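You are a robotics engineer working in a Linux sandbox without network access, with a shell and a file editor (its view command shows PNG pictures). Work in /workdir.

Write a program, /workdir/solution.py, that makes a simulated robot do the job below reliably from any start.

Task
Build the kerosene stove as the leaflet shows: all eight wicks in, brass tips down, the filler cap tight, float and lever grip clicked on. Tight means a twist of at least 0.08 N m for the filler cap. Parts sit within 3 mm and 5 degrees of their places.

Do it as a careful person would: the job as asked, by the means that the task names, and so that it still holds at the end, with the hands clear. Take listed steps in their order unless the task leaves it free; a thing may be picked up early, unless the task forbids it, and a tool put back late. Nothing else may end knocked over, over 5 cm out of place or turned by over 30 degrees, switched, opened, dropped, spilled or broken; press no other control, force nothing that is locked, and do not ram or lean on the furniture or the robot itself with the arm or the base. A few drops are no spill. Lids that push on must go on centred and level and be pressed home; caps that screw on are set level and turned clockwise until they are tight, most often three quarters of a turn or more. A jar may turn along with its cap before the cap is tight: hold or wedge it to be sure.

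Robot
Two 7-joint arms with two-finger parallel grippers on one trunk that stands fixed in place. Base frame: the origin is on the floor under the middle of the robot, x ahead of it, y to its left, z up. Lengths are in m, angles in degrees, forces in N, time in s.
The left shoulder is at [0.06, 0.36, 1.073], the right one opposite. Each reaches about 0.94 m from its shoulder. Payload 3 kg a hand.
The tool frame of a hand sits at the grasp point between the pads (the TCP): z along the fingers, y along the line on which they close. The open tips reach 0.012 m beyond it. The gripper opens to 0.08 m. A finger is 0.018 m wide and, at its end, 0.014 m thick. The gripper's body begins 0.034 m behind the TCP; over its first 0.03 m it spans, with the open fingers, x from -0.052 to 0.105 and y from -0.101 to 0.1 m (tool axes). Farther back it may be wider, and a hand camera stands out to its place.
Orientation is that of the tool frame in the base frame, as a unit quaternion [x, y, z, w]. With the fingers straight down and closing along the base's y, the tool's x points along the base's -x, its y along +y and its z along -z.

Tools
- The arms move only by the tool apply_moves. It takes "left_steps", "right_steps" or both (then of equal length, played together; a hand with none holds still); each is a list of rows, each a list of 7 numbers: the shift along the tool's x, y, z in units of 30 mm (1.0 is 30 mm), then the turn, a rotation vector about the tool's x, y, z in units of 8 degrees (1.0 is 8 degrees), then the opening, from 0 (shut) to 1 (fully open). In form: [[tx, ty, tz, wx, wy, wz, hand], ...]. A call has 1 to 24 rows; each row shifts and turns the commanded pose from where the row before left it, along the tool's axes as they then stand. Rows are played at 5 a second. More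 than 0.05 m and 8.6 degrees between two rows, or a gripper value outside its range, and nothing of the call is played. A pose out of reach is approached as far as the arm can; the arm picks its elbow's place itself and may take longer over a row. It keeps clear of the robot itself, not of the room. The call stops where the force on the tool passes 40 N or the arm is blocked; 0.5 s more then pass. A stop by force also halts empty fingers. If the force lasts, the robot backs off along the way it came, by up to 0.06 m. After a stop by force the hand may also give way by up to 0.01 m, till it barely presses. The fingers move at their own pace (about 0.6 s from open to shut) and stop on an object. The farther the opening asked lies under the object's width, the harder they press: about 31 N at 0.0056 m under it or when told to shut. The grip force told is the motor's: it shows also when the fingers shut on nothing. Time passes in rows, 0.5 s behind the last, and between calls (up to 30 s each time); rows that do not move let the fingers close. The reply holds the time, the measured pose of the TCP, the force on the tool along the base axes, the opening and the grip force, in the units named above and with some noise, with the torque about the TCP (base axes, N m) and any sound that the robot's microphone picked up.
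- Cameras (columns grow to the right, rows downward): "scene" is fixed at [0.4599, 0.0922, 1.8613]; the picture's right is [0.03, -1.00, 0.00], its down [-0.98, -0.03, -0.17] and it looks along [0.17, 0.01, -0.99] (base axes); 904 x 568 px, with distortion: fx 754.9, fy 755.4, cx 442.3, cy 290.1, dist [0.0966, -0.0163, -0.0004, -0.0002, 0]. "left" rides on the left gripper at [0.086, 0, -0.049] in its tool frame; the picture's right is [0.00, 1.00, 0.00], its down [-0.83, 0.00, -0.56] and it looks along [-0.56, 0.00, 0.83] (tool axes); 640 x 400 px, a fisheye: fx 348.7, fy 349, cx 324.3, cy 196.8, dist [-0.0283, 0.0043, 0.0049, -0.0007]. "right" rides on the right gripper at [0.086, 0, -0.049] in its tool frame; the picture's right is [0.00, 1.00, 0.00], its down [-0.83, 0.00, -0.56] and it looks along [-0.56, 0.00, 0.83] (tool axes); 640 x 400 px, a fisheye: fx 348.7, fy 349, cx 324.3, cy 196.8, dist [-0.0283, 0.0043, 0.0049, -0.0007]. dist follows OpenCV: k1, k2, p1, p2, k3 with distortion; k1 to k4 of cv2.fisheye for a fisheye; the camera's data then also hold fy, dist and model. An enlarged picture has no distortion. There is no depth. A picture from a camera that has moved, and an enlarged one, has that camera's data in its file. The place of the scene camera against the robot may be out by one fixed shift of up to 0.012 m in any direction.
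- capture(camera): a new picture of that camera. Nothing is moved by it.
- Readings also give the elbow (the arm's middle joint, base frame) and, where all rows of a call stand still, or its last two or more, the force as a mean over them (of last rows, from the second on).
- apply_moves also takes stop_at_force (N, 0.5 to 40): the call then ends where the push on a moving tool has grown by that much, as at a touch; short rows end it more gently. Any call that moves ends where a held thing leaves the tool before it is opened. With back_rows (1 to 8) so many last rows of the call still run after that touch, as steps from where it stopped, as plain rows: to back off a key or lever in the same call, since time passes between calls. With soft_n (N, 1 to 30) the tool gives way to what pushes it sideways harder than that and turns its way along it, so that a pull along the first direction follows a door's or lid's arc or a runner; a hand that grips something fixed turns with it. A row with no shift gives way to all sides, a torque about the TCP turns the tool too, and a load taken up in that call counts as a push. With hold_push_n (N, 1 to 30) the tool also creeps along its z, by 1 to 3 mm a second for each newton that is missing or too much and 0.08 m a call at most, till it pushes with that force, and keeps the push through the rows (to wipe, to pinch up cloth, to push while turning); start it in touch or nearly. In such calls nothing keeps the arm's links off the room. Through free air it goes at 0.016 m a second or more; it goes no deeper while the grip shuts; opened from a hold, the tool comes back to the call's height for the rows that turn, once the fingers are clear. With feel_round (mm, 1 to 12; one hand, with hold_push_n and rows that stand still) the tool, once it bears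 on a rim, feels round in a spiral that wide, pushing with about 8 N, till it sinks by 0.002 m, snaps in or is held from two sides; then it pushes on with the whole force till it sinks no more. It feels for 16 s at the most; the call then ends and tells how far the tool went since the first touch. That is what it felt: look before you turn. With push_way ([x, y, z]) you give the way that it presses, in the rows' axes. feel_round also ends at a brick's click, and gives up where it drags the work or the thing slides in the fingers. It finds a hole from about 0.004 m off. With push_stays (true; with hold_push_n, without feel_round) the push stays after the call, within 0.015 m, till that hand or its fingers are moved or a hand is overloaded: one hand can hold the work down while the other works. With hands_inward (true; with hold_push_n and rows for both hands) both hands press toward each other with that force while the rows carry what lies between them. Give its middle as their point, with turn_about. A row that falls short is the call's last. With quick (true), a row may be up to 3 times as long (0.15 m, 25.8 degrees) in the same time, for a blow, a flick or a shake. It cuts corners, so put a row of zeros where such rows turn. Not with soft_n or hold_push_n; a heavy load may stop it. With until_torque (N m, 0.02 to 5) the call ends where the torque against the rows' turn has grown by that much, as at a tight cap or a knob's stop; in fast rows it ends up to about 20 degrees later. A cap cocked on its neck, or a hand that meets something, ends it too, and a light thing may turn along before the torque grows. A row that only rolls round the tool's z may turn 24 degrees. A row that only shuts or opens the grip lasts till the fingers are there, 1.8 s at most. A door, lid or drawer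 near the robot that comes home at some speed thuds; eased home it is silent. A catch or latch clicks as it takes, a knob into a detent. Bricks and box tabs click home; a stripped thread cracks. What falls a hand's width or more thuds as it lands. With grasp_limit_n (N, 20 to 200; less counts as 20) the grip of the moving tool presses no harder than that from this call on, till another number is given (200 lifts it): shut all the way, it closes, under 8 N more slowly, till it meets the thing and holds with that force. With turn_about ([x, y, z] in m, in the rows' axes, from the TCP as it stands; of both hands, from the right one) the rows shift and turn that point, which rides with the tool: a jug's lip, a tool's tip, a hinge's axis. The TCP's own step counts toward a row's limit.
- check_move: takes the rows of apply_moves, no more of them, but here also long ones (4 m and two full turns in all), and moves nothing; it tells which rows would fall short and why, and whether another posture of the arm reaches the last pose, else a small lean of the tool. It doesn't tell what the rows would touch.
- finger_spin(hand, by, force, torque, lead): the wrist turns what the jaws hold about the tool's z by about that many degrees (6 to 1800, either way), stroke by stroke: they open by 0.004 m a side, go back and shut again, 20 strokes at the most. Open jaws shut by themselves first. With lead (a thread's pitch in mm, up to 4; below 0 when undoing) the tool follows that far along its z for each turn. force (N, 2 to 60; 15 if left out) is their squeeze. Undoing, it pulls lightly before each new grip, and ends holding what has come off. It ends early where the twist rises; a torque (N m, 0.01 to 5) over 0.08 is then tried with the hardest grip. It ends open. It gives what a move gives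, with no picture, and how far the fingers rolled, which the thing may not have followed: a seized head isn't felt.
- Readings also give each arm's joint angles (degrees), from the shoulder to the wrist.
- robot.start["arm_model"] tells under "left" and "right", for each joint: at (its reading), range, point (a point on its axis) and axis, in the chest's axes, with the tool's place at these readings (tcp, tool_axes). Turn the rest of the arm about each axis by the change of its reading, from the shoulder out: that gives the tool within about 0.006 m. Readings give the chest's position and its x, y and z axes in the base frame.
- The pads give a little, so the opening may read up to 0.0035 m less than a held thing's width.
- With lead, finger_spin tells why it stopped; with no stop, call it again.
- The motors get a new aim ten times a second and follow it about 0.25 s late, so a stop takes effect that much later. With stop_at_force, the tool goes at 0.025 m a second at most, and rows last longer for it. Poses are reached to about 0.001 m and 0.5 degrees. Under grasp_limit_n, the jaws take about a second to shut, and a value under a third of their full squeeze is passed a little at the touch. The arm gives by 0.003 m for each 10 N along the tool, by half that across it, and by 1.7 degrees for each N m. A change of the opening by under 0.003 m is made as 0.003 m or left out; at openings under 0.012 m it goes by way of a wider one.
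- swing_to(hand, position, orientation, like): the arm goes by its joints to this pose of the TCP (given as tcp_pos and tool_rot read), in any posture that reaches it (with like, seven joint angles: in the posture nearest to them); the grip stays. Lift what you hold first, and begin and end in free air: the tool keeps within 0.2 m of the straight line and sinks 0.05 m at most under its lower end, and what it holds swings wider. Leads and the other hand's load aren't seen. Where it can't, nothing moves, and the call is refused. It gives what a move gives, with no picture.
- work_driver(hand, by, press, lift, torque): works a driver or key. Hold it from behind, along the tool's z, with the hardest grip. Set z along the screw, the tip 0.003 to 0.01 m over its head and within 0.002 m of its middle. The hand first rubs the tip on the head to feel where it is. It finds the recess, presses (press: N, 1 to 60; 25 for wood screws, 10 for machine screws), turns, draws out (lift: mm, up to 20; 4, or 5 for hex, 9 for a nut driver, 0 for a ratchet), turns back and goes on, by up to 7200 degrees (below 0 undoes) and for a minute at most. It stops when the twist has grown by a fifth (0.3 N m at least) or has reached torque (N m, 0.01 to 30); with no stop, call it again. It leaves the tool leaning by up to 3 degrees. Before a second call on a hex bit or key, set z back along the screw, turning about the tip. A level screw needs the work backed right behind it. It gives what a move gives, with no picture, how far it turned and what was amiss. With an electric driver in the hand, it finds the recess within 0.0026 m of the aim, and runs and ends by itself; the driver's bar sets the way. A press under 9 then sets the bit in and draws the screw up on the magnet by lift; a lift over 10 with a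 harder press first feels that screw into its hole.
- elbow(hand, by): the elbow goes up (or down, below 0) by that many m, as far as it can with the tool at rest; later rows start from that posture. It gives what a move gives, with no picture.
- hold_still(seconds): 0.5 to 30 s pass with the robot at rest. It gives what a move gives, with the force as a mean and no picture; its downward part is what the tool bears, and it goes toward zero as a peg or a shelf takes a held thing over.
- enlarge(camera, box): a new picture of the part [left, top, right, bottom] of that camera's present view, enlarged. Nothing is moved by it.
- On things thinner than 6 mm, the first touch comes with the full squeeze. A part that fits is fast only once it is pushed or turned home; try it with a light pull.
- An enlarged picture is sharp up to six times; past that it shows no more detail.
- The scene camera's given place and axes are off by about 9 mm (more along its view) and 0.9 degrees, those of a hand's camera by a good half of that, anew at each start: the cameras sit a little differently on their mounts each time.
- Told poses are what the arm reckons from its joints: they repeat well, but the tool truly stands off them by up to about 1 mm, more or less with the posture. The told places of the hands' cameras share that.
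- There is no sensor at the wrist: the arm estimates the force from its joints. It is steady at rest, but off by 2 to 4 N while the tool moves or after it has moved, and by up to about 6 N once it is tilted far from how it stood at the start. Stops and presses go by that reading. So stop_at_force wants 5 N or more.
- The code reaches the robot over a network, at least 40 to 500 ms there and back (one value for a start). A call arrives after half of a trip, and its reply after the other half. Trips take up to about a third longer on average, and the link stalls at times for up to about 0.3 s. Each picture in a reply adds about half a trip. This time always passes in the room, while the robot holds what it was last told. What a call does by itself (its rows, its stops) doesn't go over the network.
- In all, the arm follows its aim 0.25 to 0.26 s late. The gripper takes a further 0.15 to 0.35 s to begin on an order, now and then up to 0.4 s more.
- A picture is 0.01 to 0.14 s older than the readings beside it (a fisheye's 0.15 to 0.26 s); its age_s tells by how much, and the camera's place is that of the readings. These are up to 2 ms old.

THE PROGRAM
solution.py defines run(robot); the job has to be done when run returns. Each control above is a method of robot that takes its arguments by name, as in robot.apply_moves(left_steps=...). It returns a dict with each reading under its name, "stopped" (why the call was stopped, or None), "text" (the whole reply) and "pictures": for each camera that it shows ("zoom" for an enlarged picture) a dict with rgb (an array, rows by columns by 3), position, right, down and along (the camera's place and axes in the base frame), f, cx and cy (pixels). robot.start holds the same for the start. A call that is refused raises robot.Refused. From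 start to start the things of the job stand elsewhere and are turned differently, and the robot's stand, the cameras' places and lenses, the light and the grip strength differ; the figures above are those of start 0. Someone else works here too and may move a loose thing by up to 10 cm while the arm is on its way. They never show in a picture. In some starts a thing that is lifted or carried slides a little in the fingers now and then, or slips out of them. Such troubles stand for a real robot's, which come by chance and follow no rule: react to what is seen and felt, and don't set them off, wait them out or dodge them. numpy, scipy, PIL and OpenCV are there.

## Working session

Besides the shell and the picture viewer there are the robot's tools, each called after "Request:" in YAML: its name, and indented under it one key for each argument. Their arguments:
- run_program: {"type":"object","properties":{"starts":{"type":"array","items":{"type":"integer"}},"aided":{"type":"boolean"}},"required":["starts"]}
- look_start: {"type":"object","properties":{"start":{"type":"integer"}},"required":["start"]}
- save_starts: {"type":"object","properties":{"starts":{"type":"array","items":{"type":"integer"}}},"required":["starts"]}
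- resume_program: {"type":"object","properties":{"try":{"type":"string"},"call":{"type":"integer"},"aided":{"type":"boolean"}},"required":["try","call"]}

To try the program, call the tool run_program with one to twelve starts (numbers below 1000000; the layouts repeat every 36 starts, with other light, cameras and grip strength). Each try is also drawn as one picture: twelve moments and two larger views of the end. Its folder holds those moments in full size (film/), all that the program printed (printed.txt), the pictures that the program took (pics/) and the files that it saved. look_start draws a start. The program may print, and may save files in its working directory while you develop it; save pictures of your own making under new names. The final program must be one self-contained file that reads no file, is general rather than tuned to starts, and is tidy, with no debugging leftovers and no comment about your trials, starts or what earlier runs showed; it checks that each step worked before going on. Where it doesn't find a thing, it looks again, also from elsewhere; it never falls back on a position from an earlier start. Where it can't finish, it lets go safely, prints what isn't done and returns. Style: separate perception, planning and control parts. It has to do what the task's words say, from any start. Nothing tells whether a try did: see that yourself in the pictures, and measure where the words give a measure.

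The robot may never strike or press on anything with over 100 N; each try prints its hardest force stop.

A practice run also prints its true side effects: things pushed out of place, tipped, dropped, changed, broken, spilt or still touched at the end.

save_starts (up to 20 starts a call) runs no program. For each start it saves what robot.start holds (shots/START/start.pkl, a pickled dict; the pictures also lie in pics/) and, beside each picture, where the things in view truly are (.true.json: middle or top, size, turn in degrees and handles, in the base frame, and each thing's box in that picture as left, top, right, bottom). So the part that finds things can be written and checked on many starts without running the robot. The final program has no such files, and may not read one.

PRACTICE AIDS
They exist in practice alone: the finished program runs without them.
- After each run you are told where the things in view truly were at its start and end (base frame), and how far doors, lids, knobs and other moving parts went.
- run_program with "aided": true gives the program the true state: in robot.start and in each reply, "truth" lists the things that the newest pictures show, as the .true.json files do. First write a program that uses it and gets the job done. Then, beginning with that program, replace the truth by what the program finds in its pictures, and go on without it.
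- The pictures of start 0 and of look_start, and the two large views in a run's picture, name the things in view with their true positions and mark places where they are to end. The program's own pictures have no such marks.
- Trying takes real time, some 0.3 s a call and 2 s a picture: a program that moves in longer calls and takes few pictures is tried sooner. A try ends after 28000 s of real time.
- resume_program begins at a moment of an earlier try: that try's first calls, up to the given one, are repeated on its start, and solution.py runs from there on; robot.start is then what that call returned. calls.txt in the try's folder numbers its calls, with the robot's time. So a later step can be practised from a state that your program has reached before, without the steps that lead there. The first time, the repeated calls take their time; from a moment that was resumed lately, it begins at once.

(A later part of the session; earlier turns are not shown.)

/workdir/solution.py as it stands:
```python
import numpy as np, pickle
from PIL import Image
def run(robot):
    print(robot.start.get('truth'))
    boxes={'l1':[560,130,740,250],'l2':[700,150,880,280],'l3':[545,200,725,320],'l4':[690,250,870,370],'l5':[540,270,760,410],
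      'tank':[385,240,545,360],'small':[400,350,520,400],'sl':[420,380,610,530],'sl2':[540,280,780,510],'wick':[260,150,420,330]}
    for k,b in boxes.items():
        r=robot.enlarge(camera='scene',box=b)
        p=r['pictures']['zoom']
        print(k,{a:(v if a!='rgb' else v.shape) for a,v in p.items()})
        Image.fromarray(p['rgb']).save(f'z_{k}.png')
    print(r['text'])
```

View /workdir/tmp/a.png

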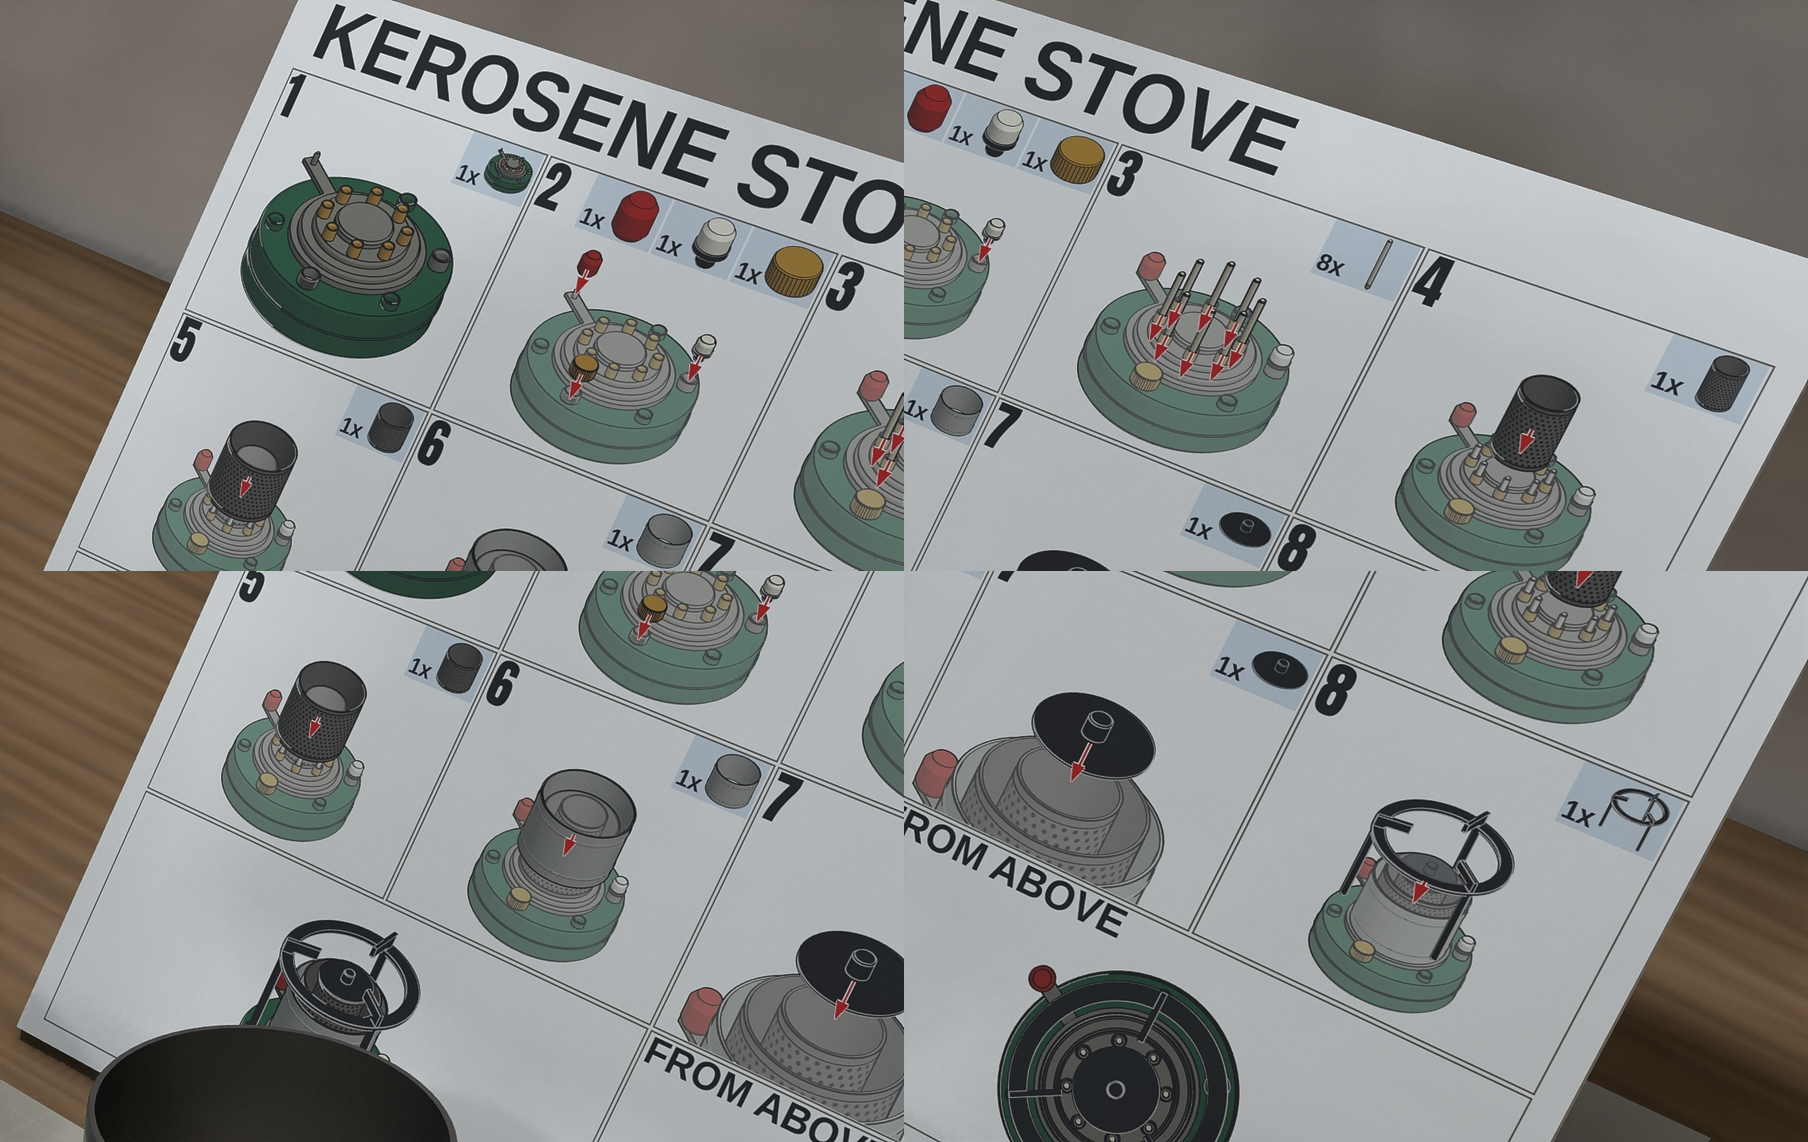

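View /workdir/tmp/b.png

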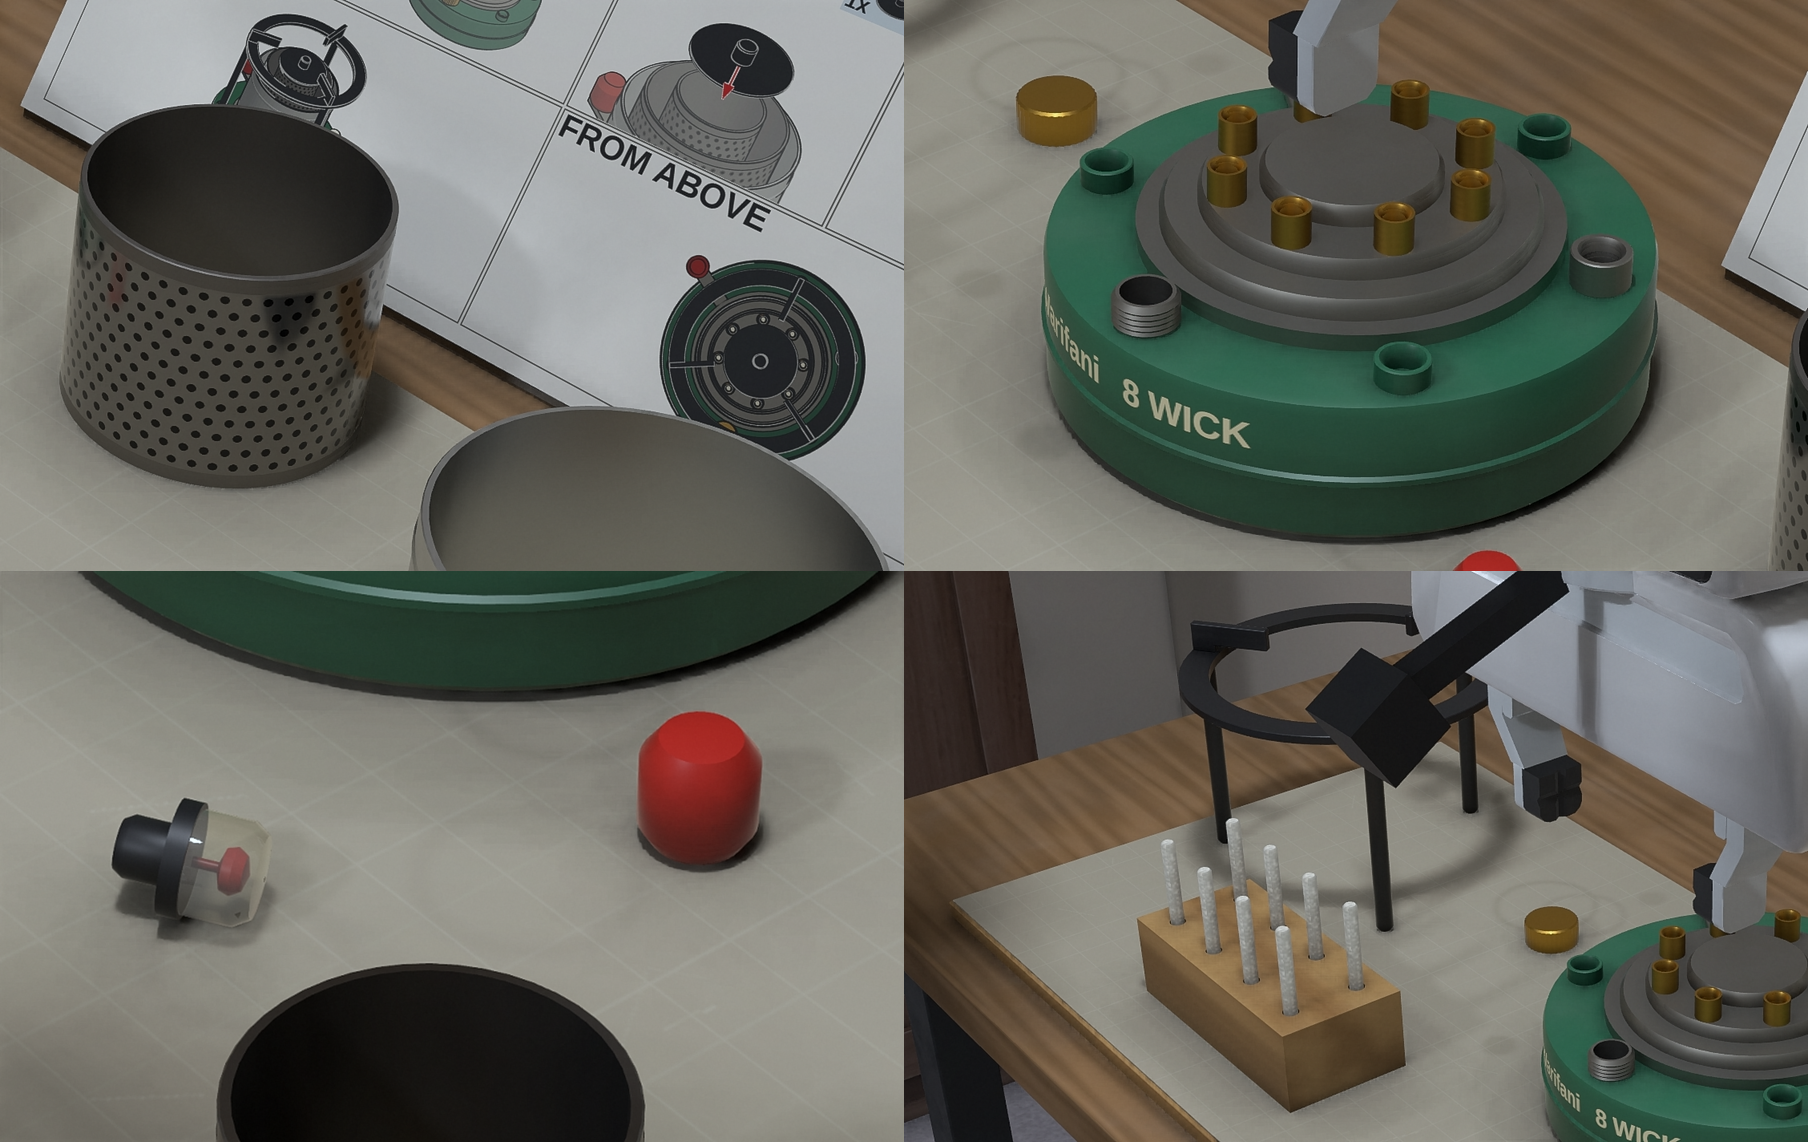

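```bash
cd /workdir
cat > explore_lib.py <<'E'
import numpy as np, pickle, time
from scipy.spatial.transform import Rotation as Rot
from PIL import Image
def tool_R(yaw, tilt):
    """yaw: heading (deg) of tool x; tilt (deg): fingers lean toward the tool's +x heading."""
    R0=np.array([[1,0,0],[0,-1,0],[0,0,-1.]])
    return Rot.from_euler('z',yaw,degrees=True).as_matrix()@Rot.from_euler('y',-tilt,degrees=True).as_matrix()@R0
class X:
    def __init__(s,robot):
        s.r=robot; s.last=robot.start; s.open={'left':1.,'right':1.}; s.n=0
    def pose(s,h):
        return np.array(s.last[h+'_tcp_pos']),Rot.from_quat(s.last[h+'_tool_rot']).as_matrix()
    def rows(s,h,p,R,step=0.04,ang=7.5,op=None):
        p0,R0=s.pose(h); p=np.array(p,float)
        rv=Rot.from_matrix(R0.T@R).as_rotvec()
        n=int(max(1,np.ceil(np.linalg.norm(p-p0)/step),np.ceil(np.degrees(np.linalg.norm(rv))/ang)))
        if op is not None: s.open[h]=op
        rows=[]
        for i in range(n):
            Ri=R0@Rot.from_rotvec(rv*i/n).as_matrix()
            rows.append([*(Ri.T@(p-p0)/n/0.03),*(np.degrees(rv)/n/8),s.open[h]])
        return [[float(v) for v in r] for r in rows]
    def move(s,h,p,R=None,step=0.04,ang=7.5,op=None,**kw):
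        if R is None: R=s.pose(h)[1]
        rows=s.rows(h,p,R,step,ang,op)
        for i in range(0,len(rows),24):
            s.last=s.r.apply_moves(**{h+'_steps':rows[i:i+24]},**kw)
            if s.last['stopped']: break
        q,Q=s.pose(h)
        print('move',h,np.round(p,4),'err',np.round((q-p)*1000,1),round(np.degrees(Rot.from_matrix(R.T@Q).magnitude()),2),s.last['stopped'],s.last[h+'_joint angles'],s.last[h+'_wrist_force'],s.last[h+'_gripper_width'],'t',s.last['t'])
        return s.last
    def grip(s,h,op,**kw):
        s.open[h]=op
        s.last=s.r.apply_moves(**{h+'_steps':[[0,0,0,0,0,0,op]]},**kw)
        print('grip',h,s.last[h+'_gripper_width'],s.last[h+'_gripper_force'],s.last[h+'_wrist_force'])
        return s.last
    def snap(s,cam,name,box=None):
        r=s.r.capture(camera=cam) if box is None else s.r.enlarge(camera=cam,box=box)
        p=r['pictures'][cam if box is None else 'zoom']
        Image.fromarray(p['rgb']).save(name+'.png')
        pickle.dump({'pic':p,'last':{k:v for k,v in s.last.items() if k!='pictures'}},open(name+'.pkl','wb'))
        return r
E
cat > body.py <<'E'
def run(robot):
    x=X(robot)
    t0=time.time()
    r=x.move('left',[0.55,0.25,1.05])
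    print(r['text'],list(r.keys()),list(r['pictures']),time.time()-t0)
    r=x.move('right',[0.45,-0.40,1.1])
    p,R=x.pose('left')
    x.move('left',p,tool_R(90,0))
    x.move('left',p,tool_R(0,0))
    print(x.last['text'])
    x.move('left',p,tool_R(-10,34))
    x.move('left',[0.58,-0.02,0.95],tool_R(-20,34))
    r=x.snap('left','a'); print(r['text'],list(r.keys()))
    r=x.snap('left','b',[160,100,480,300]); print(r['text'],{k:v for k,v in r['pictures']['zoom'].items() if k!='rgb'},r['pictures']['zoom']['rgb'].shape)
    r=x.snap('left','c',[0,0,640,400]); print(r['text'],{k:v for k,v in r['pictures']['zoom'].items() if k!='rgb'},r['pictures']['zoom']['rgb'].shape)
    r=x.snap('left','d',[20,250,120,350]); print(r['text'],{k:v for k,v in r['pictures']['zoom'].items() if k!='rgb'},r['pictures']['zoom']['rgb'].shape)
    x.snap('scene','e')
    r=robot.check_move(left_steps=x.rows('left',[0.95,0,0.9],tool_R(-20,0)))
    print(r)
E
cat explore_lib.py body.py > solution.py
```

```text
(no output)
```

Request:
run_program:
  starts: [13]

```text
start 13: the program ran to its end; ended at 15 s after 12 calls; force stops 0; side effects: none; picture: runs/005_start13/film.png
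truly, at the start (base frame, m): stove wick middle [0.471, 0.232, 0.797], turned -90.0 degrees; stove wick middle [0.509, 0.232, 0.797], turned -90.0 degrees; stove wick middle [0.471, 0.194, 0.797], turned -90.0 degrees; stove wick middle [0.509, 0.194, 0.797], turned -90.0 degrees; stove wick middle [0.471, 0.156, 0.797], turned -90.0 degrees; stove wick middle [0.509, 0.156, 0.797], turned -90.0 degrees; stove wick middle [0.471, 0.118, 0.797], turned -90.0 degrees; stove wick middle [0.509, 0.118, 0.797], turned -90.0 degrees; inner sleeve middle [0.481, -0.195, 0.796], turned 110.0 degrees; outer sleeve middle [0.67, -0.22, 0.794], turned -90.0 degrees; heat jacket middle [0.66, -0.38, 0.792], turned -90.0 degrees; flame plate middle [0.454, -0.358, 0.761], turned -118.0 degrees; pot stand middle [0.685, 0.302, 0.821], turned -41.0 degrees; filler cap middle [0.409, 0.263, 0.755], turned -131.0 degrees; oil float middle [0.491, -0.126, 0.762], turned 141.0 degrees; lever grip middle [0.418, 0.203, 0.762], turned -29.0 degrees
truly, at the end (base frame, m): stove wick middle [0.471, 0.232, 0.797], turned -90.0 degrees; stove wick middle [0.509, 0.232, 0.797], turned -90.0 degrees; stove wick middle [0.471, 0.194, 0.797], turned -90.0 degrees; stove wick middle [0.509, 0.194, 0.797], turned -90.0 degrees; stove wick middle [0.471, 0.156, 0.797], turned -90.0 degrees; stove wick middle [0.509, 0.156, 0.797], turned -90.0 degrees; stove wick middle [0.471, 0.118, 0.797], turned -90.0 degrees; stove wick middle [0.509, 0.118, 0.797], turned -90.0 degrees; inner sleeve middle [0.481, -0.195, 0.796], turned 110.0 degrees; outer sleeve middle [0.67, -0.22, 0.794], turned -90.0 degrees; heat jacket middle [0.66, -0.38, 0.792], turned -90.0 degrees; flame plate middle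 [0.454, -0.358, 0.761], turned -118.0 degrees; pot stand middle [0.685, 0.302, 0.821], turned -41.0 degrees; filler cap middle [0.409, 0.263, 0.755], turned -131.0 degrees; oil float middle [0.491, -0.126, 0.762], turned 141.0 degrees; lever grip middle [0.418, 0.203, 0.762], turned -29.0 degrees
, -0.7] 0.08 t 6.5
move left [0.5504 0.2497 1.0497] err [-0.1  0.1  0.2] 0.34 None [10.6, -6.4, 2.0, 129.3, 0.1, 57.0, -167.1] [-0.6, 1.5, -0.4] 0.08 t 9.5
t: 9.5
left_tcp_pos: [0.5503, 0.2498, 1.0499]
left_tool_rot: [1.0, 0.002, 0.001, -0.002]
left_wrist_force: [-0.6, 1.5, -0.4]
left_torque: [-0.02, 0.03, -0.13]
left_gripper_width: 0.08
left_gripper_force: 0.0
left_joint angles: [10.6, -6.4, 2.0, 129.3, 0.1, 57.0, -167.1]
left_elbow: [0.1061, 0.348, 1.3959]
right_tcp_pos: [0.4497, -0.4, 1.1]
right_tool_rot: [0.0, 1.0, 0.0, 0.0]
right_wrist_force: [1.1, 0.8, -1.2]
right_torque: [0.12, 0.12, 0.09]
right_gripper_width: 0.08
right_gripper_force: 0.0
right_joint angles: [6.1, -29.4, -10.7, 143.1, -5.7, 66.0, -1.0]
right_elbow: [-0.0219, -0.3838, 1.388]
left joints allow a turn about the tool's z of: [40.0, -290.0]
chest position: [0.0, -0.0, 1.0731]
chest axes: [[1.0, 0.0, 0.0], [0.0, 1.0, 0.0], [0.0, 0.0, 1.0]]
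move left [0.5504 0.2497 1.0497] err [0.1 0.3 1.2] 0.46 None [11.4, -15.8, 0.7, 153.3, -4.7, 8.3, -173.4] [-0.7, 2.1, -1.5] 0.08 t 11.1
move left [ 0.58 -0.02  0.95] err [ 0.2  0.  -1.7] 0.61 None [8.7, 20.4, 24.7, 121.2, -66.2, 15.5, -108.9] [-1.1, 2.2, -1.0] 0.08 t 13.2
taken ['stopped', 'text', 'taken', 'pictures']
1.78 times; it has an f, cx and cy of its own {'position': array([ 0.6224, -0.035 ,  1.037 ]), 'right': array([-0.3351, -0.9421, -0.0027]), 'down': array([-0.9421,  0.3351,  0.0124]), 'along': array([-0.0107,  0.0067, -0.9999]), 'f': 620.4, 'cx': 330.0, 'cy': 313.0, 'age_s': 0.192} (640, 640, 3)
0.48 times; it has an f, cx and cy of its own {'position': array([ 0.6222, -0.0349,  1.037 ]), 'right': array([-0.3354, -0.9421, -0.0027]), 'down': array([-0.9421,  0.3353,  0.0125]), 'along': array([-0.0109,  0.0068, -0.9999]), 'f': 168.7, 'cx': 361.6, 'cy': 278.0, 'age_s': 0.215} (640, 640, 3)
2.61 times; it has an f, cx and cy of its own {'position': array([ 0.6221, -0.0349,  1.0371]), 'right': array([-0.3354, -0.9421, -0.0026]), 'down': array([-0.942 ,  0.3353,  0.0125]), 'along': array([-0.0109,  0.0067, -0.9999]), 'f': 911.3, 'cx': 1257.8, 'cy': -76.9, 'age_s': 0.218} (640, 640, 3)
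{'stopped': None, 'text': 'left hand would fall short: row 7, 8, 9, 10 (row 7: the arm is stretched; short by 0.017 m and 2.0 degrees; no clear posture reaches the last pose from here)', 'left hand would fall short': 'row 7, 8, 9, 10 (row 7: the arm is stretched; short by 0.017 m and 2.0 degrees; no clear posture reaches the last pose from here)', 'pictures': {}}
```

```bash
cd /workdir; head -c 2500 runs/005_start13/printed.txt | cut -c1-900; ls runs/005_start13/pics; cat > mont.py <<'E'
import sys,numpy as np,cv2
from PIL import Image
def mont(files,out,cols=2,h=None):
    ims=[np.array(Image.open(f).convert('RGB')) if isinstance(f,str) else f for f in files]
    if h: ims=[cv2.resize(i,(int(i.shape[1]*h/i.shape[0]),h),interpolation=cv2.INTER_AREA) for i in ims]
    H=max(i.shape[0] for i in ims); W=max(i.shape[1] for i in ims)
    rows=(len(ims)+cols-1)//cols
    M=np.zeros((rows*H,cols*W,3),np.uint8)
    for k,i in enumerate(ims): M[k//cols*H:k//cols*H+i.shape[0],k%cols*W:k%cols*W+i.shape[1]]=i
    Image.fromarray(M).save(out)
if __name__=='__main__':
    a=sys.argv; mont(a[3:],'/workdir/tmp/m.png',int(a[1]),int(a[2]) or None)
E
cd runs/005_start13; python3 ../../mont.py 2 0 a.png b.png d.png e.png
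```

```text
move left [0.55 0.25 1.05] err [ 0.3 -0.2 -0.1] 0.16 None [1.2, -6.3, 11.3, 129.1, 1.3, 57.3, 11.8] [-1.2, 1.7, -1.2] 0.08 t 1.4
t: 1.4
left_tcp_pos: [0.5503, 0.2498, 1.0499]
left_tool_rot: [-0.001, 1.0, 0.001, -0.001]
left_wrist_force: [-1.2, 1.7, -1.2]
left_torque: [-0.27, -0.08, -0.03]
left_gripper_width: 0.08
left_gripper_force: 0.0
left_joint angles: [1.2, -6.3, 11.3, 129.1, 1.3, 57.3, 11.8]
left_elbow: [0.1048, 0.343, 1.3961]
right_tcp_pos: [0.5503, -0.1467, 1.1138]
right_tool_rot: [-0.001, 1.0, 0.0, 0.0]
right_wrist_force: [-0.1, 0.1, -0.7]
right_torque: [-0.01, 0.03, 0.03]
right_gripper_width: 0.08
right_gripper_force: 0.1
right_joint angles: [18.5, -3.9, 4.9, 116.7, 0.4, 67.1, 23.1]
right_elbow: [0.115, -0.3339, 1.3939]
left joints allow a turn about the tool's z of: [220.0, -110.0]
chest position: [-0.0002, 0.0001, 1.0731]
chest axes: [[1.0, 0.0, 0.0002], [0.0, 1.0, -0.0001], [-0.0002, 0.0001, 1.0]] ['stopped', 'text', 't', 'left_tcp_pos', 'left_tool_rot', 'left_wrist_force', 'left_torque', 'left_gripper_width', 'left_gripper_force', 'left_joint angles', 'left_elbow', 'right_tcp_pos', 'right_tool_rot', 'right_wrist_force', 'right_torque', 'right_gripper_width', 'right_gripper_force', 'right_joint angles', 'right_elbow', "left joints allow a turn about the tool's z of", 'chest position', 'chest axes', 'pictures'] [] 0.7318103313446045
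move right [ 0.45 -0.4   1.1 ] err [-0.7 -0.5 -0.2] 0.26 None [6.1, -29.5, -10.9, 143.2, -5.6, 65.9, -1.2] [1.2, 1.3, -1.4] 0.08 t 3.4
move left [0.5504 0.2497 1.0497] err [ 0.  -0.2  0.4] 0.36 None [6.0, -6.3, 6.6, 129.1, 0.8, 57.3, -78.2] [0.1, 0.8, -0.7] 0.08 t 6.5
move left [0.5504 0.2497 1.0497] err [-0.1  0.1  0.2] 0.34 None [10.6, -6.4, 2.0, 129.3, 0.1, 57.0, -167.1] [-0.6, 1.5, -0.4] 0.08 t 9.5
t: 9.5
left_tcp_pos: [0.5503, 0.2498, 1.0499]
left_tool_rot: [1.0, 0.002, 0.001, -0.002]
left_wrist_force: [-0.6, 1.5, -0.4]
left_torque: [-0.02, 0.03, -0.13]
left_gripper_width: 0.08
left_gripper_force: 0.0
left_joint angles: [10.6, -6.4, 2.0, 129.3, 0.1, 57.0, -167.1]
left_elbow: [0.1061, 0.348, 1.3959]
right_tcp_pos: [0.4497, -0.4, 1.1]
right_tool_rot: [0.0, 1.0, 0.0, 0.0]
right_wrist_force: [1.1, 0.8, -1.2]
right_torque: [0.12, 0.12, 0.09]
right_gripper_width: 0.08
right_gripper_force: 0.0
right_joint angles: [6.1, -29.4, -10.7, 143.1, -5.7, 66.0, -1.0]
right_elbow: [-0.0219, -0.3838, 1.388]
left joints allow a turn about the tool's z of: [40.0, -290.0]
chest position: [0.0, -0.0, 1.0731]
chest axes: [[1.0, 0.0, 0.
000_left.json
000_left.png
000_right.json
000_right.png
000_scene.json
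000_scene.png
009_left.json
009_left.png
010_zoom.json
010_zoom.png
011_zoom.json
011_zoom.png
012_zoom.json
012_zoom.png
013_scene.json
013_scene.png
```

View /workdir/tmp/m.png

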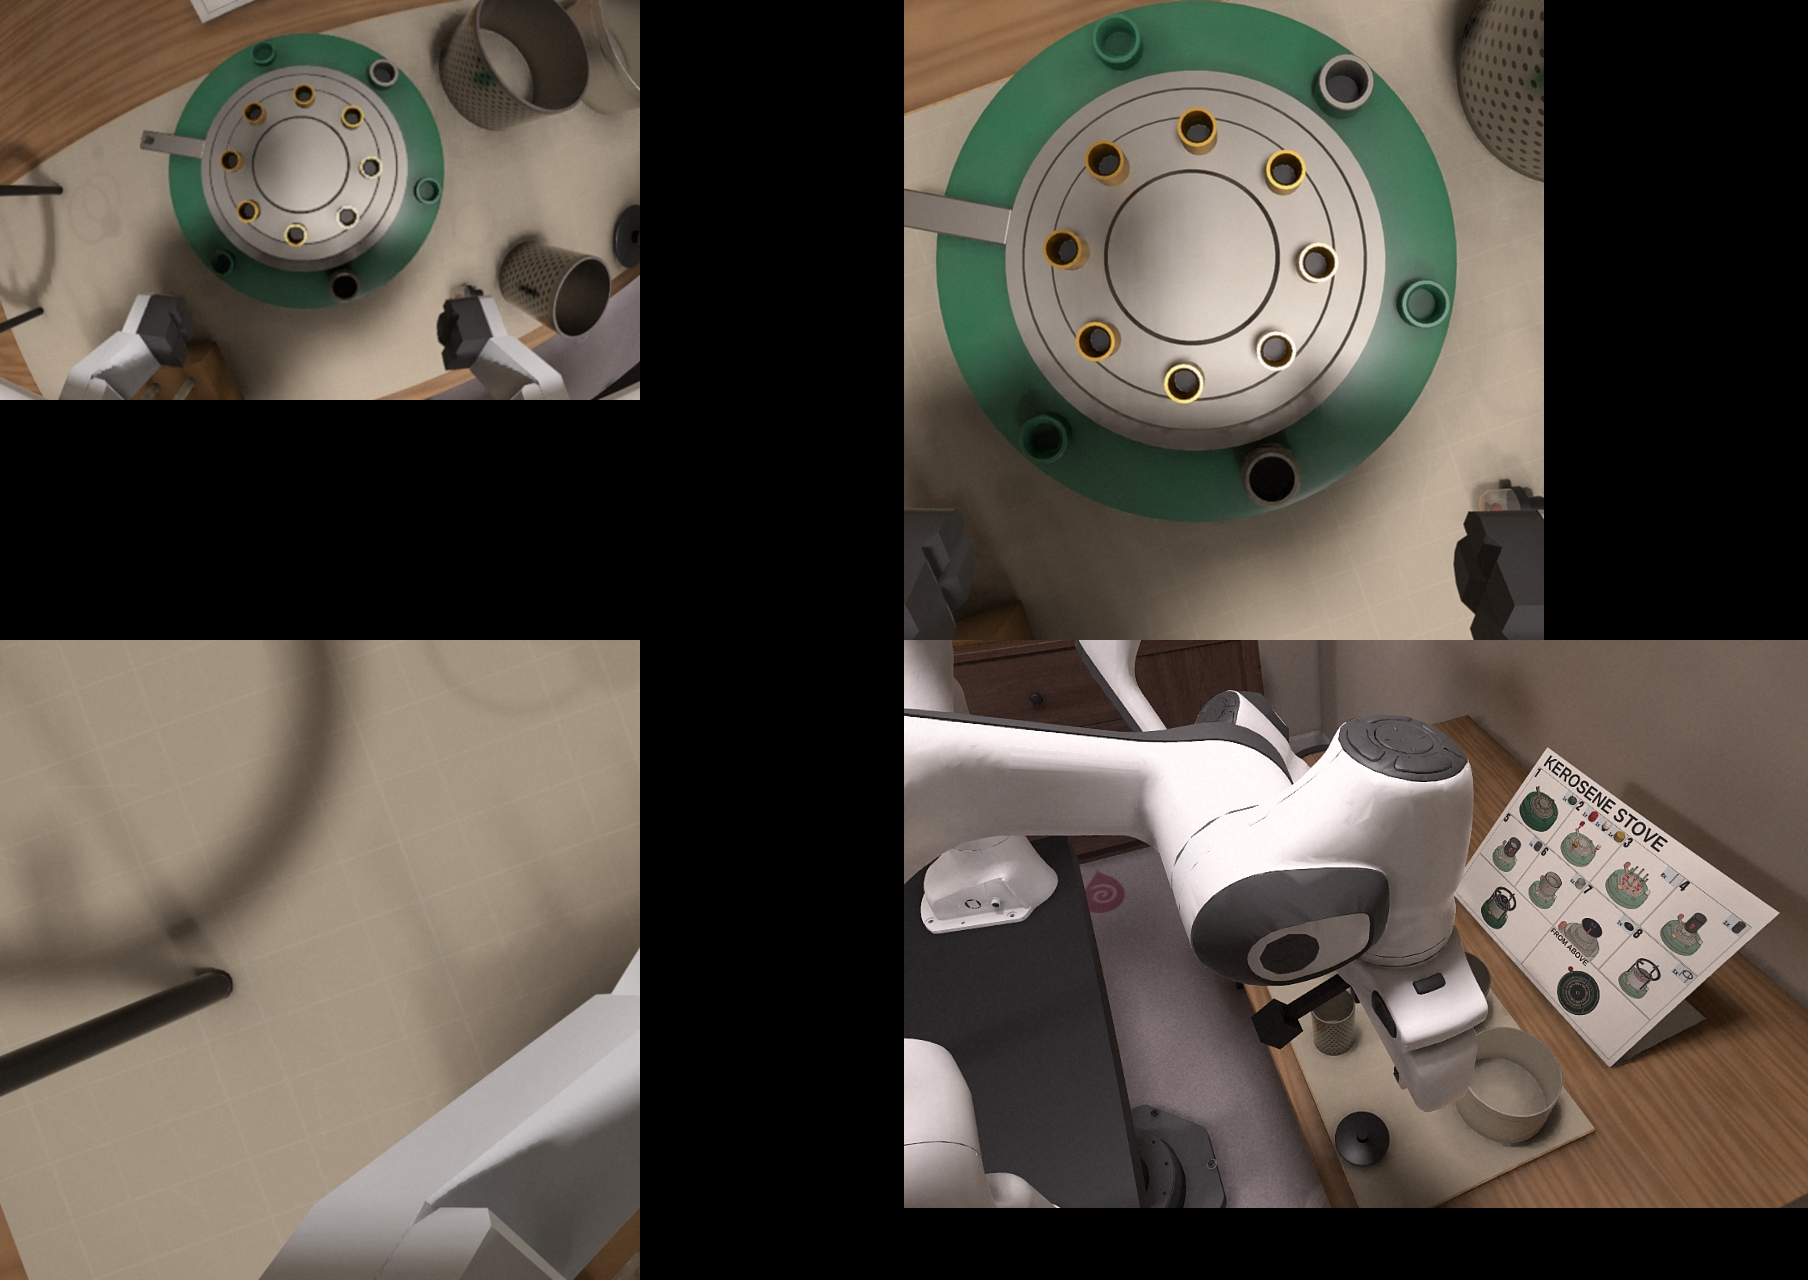

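```bash
cd /workdir; pip list 2>/dev/null | head -30; cat >> explore_lib.py <<'E'
CAM_P=np.array([0.086,0,-0.049]); CAM_A=np.array([-0.5618,0,0.8272])
def cam_pose_tool(target,dist,yaw,tilt):
    R=tool_R(yaw,tilt); c=np.array(target)-dist*(R@CAM_A)
    return c-R@CAM_P,R
def fish_px(x,h,P):
    p,R=x.pose(h); c=p+R@CAM_P
    A=np.array([[0,1,0],[-0.8272,0,-0.5618],[-0.5618,0,0.8272]])
    v=A@R.T@(np.array(P)-c); r=np.hypot(v[0],v[1]); th=np.arctan2(r,v[2])
    d=th*(1-0.0283*th**2+0.0043*th**4)
    return 324.3+348.7*d*v[0]/r,196.8+349*d*v[1]/r,np.linalg.norm(v)
def zoom(x,h,name,P,rad):
    u,v,d=fish_px(x,h,P); k=348.7*rad/d
    b=[max(0,u-k),max(0,v-k),min(640,u+k),min(400,v+k)]
    return x.snap(h,name,[int(round(t)) for t in b])
def goto(x,h,p,R,safe=0.98):
    q,Q=x.pose(h)
    if q[2]<safe: x.move(h,[q[0],q[1],safe])
    y0=np.degrees(np.arctan2(-Q[0,1],Q[1,1])); y1=np.degrees(np.arctan2(-R[0,1],R[1,1]))
    hi=np.array([p[0],p[1],max(p[2],safe)])
    y0=(y0+180+90)%360-90 if False else y0
    a0=(np.degrees(np.arctan2(Q[0,1],-Q[1,1]))+60)%360-60; a1=(np.degrees(np.arctan2(R[0,1],-R[1,1]))+60)%360-60
    if abs(a1-a0)>120: x.move(h,(x.pose(h)[0]+hi)/2,tool_R((a0+a1)/2,0))
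    x.move(h,hi,R)
    if hi[2]>p[2]: x.move(h,p,R)
    x.last=x.r.hold_still(seconds=0.6)
E
cat > body.py <<'E'
def run(robot):
    x=X(robot)
    x.move('right',[0.35,-0.55,1.15])
    T=np.array([0.65,-0.03,0.82])
    views=[(180,0,.26),(150,-25,.25),(130,10,.25),(90,20,.25),(60,0,.26),(0,34,.24),(-25,10,.26),(190,-28,.25)]
    for i,(yaw,tilt,d) in enumerate(views):
        p,R=cam_pose_tool(T,d,yaw,tilt)
        goto(x,'left',p,R)
        zoom(x,'left',f'v{i}',T,0.125)
        zoom(x,'left',f'v{i}z',T,0.06)
        if i in (1,7,5):
            zoom(x,'left',f'v{i}lever',T+[0.05,0.1,0.02],0.035)
            zoom(x,'left',f'v{i}neck',T+[-0.08,0,0],0.035)
            zoom(x,'left',f'v{i}float',T+[0.04,-0.075,0],0.035)
E
cat explore_lib.py body.py > solution.py
```

```text
(no output)
```

Request:
run_program:
  starts: [13]

```text
start 13: the program ran to its end; ended at 48 s after 48 calls; force stops 0; side effects: none; picture: runs/006_start13/film.png
truly, at the start (base frame, m): stove wick middle [0.471, 0.232, 0.797], turned -90.0 degrees; stove wick middle [0.509, 0.232, 0.797], turned -90.0 degrees; stove wick middle [0.471, 0.194, 0.797], turned -90.0 degrees; stove wick middle [0.509, 0.194, 0.797], turned -90.0 degrees; stove wick middle [0.471, 0.156, 0.797], turned -90.0 degrees; stove wick middle [0.509, 0.156, 0.797], turned -90.0 degrees; stove wick middle [0.471, 0.118, 0.797], turned -90.0 degrees; stove wick middle [0.509, 0.118, 0.797], turned -90.0 degrees; inner sleeve middle [0.481, -0.195, 0.796], turned 110.0 degrees; outer sleeve middle [0.67, -0.22, 0.794], turned -90.0 degrees; heat jacket middle [0.66, -0.38, 0.792], turned -90.0 degrees; flame plate middle [0.454, -0.358, 0.761], turned -118.0 degrees; pot stand middle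 [0.685, 0.302, 0.821], turned -41.0 degrees; filler cap middle [0.409, 0.263, 0.755], turned -131.0 degrees; oil float middle [0.491, -0.126, 0.762], turned 141.0 degrees; lever grip middle [0.418, 0.203, 0.762], turned -29.0 degrees
truly, at the end (base frame, m): stove wick middle [0.471, 0.232, 0.797], turned -90.0 degrees; stove wick middle [0.509, 0.232, 0.797], turned -90.0 degrees; stove wick middle [0.471, 0.194, 0.797], turned -90.0 degrees; stove wick middle [0.509, 0.194, 0.797], turned -90.0 degrees; stove wick middle [0.471, 0.156, 0.797], turned -90.0 degrees; stove wick middle [0.509, 0.156, 0.797], turned -90.0 degrees; stove wick middle [0.471, 0.118, 0.797], turned -90.0 degrees; stove wick middle [0.509, 0.118, 0.797], turned -90.0 degrees; inner sleeve middle [0.481, -0.195, 0.796], turned 110.0 degrees; outer sleeve middle [0.67, -0.22, 0.794], turned -90.0 degrees; heat jacket middle [0.66, -0.38, 0.792], turned -90.0 degrees; flame plate middle [0.454, -0.358, 0.761], turned -118.0 degrees; pot stand middle [0.685, 0.302, 0.821], turned -41.0 degrees; filler cap middle [0.409, 0.263, 0.755], turned -131.0 degrees; oil float middle [0.491, -0.126, 0.762], turned 141.0 degrees; lever grip middle [0.418, 0.203, 0.762], turned -29.0 degrees
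move right [ 0.35 -0.55  1.15] err [ 0.6  0.4 -0.6] 0.11 None [-2.0, -43.1, -24.3, 142.4, -16.6, 78.5, -16.8] [0.5, 0.7, -1.8] 0.08 t 3.7
move left [ 0.5899 -0.03    0.9861] err [ 0.2 -0.4  0.6] 0.28 None [17.8, 25.2, 21.4, 98.4, -10.6, 58.6, 43.0] [-0.8, 1.4, -0.9] 0.08 t 6.5
move left [0.5495 0.028  0.98  ] err [ 0.1 -0.6  0.3] 0.31 None [9.4, 7.4, 23.7, 134.0, -15.6, 14.4, 16.3] [-3.1, 0.2, -1.9] 0.08 t 10.2
move left [0.5495 0.028  0.94  ] err [-0.4  1.1 -0.8] 0.39 None [12.6, 12.5, 19.0, 134.0, -24.1, 10.4, 23.1] [-0.4, 2.5, 0.6] 0.08 t 11.2
move left [0.5492 0.0292 0.98  ] err [ 0.  -0.1  0.1] 0.0 None [8.9, 7.3, 24.2, 133.9, -14.9, 15.5, 15.8] [-0.6, 0.8, -1.1] 0.08 t 15.2
move left [ 0.6331 -0.0099  0.9849] err [ 0.4 -0.3  0.9] 0.18 None [15.4, 36.7, 24.6, 79.7, -17.3, 76.7, -7.6] [0.1, 1.5, 0.6] 0.08 t 17.0
move left [ 0.65   -0.0328  0.9869] err [-0.5  1.1  0.7] 0.26 None [22.3, 45.1, 25.0, 65.8, -31.9, 87.5, -41.8] [-0.7, 2.6, -1.4] 0.08 t 20.7
move left [0.68   0.022  0.9861] err [ 0.1 -0.4  0. ] 0.36 None [0.4, 38.4, 37.4, 83.7, -24.5, 66.3, -78.3] [-0.2, 0.8, -0.9] 0.08 t 24.4
move left [ 0.6069 -0.03    0.98  ] err [ 0.1  0.  -0.3] 0.27 None [4.3, 22.8, 35.1, 113.2, -64.7, 34.6, -95.0] [-1.3, 1.2, -3.0] 0.08 t 28.9
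move left [ 0.6069 -0.03    0.9713] err [-0.1  0.1 -0.1] 0.46 None [4.9, 23.7, 34.5, 113.0, -65.8, 34.7, -93.3] [-3.1, 2.1, -1.4] 0.08 t 29.6
move left [ 0.6068 -0.0299  0.98  ] err [0.3 0.1 0.8] 0.0 None [4.5, 22.7, 35.0, 113.0, -64.2, 35.0, -94.7] [-3.2, 2.5, -3.2] 0.08 t 33.6
move left [ 0.6775 -0.0428  0.994 ] err [-0.7 -1.  -0.2] 0.41 None [-2.0, 42.6, 47.5, 84.5, -37.6, 58.4, -152.5] [-1.0, 1.8, -1.4] 0.08 t 35.1
move left [ 0.6034 -0.0472  0.9868] err [ 0.2 -0.1  0. ] 0.26 None [9.1, 31.4, 33.7, 92.7, -19.5, 61.6, -49.3] [1.1, -0.6, -2.2] 0.08 t 40.7
move left [ 0.5297 -0.0512  0.98  ] err [0.2 0.1 0.4] 0.41 None [34.3, 13.8, 10.4, 119.2, -42.9, 37.7, 86.6] [0.0, 0.1, 0.1] 0.08 t 44.2
move left [ 0.5297 -0.0512  0.9338] err [0.2 0.1 0.1] 0.45 None [35.3, 18.6, 8.8, 119.2, -47.8, 34.7, 91.4] [-1.2, -0.4, -1.9] 0.08 t 45.2
```

```bash
cd /workdir/runs/006_start13; python3 ../../mont.py 4 450 v0.png v1.png v2.png v3.png v7.png v1z.png v5z.png v7z.png v1lever.png v7lever.png v7neck.png v1float.png
```

```text
(no output)
```

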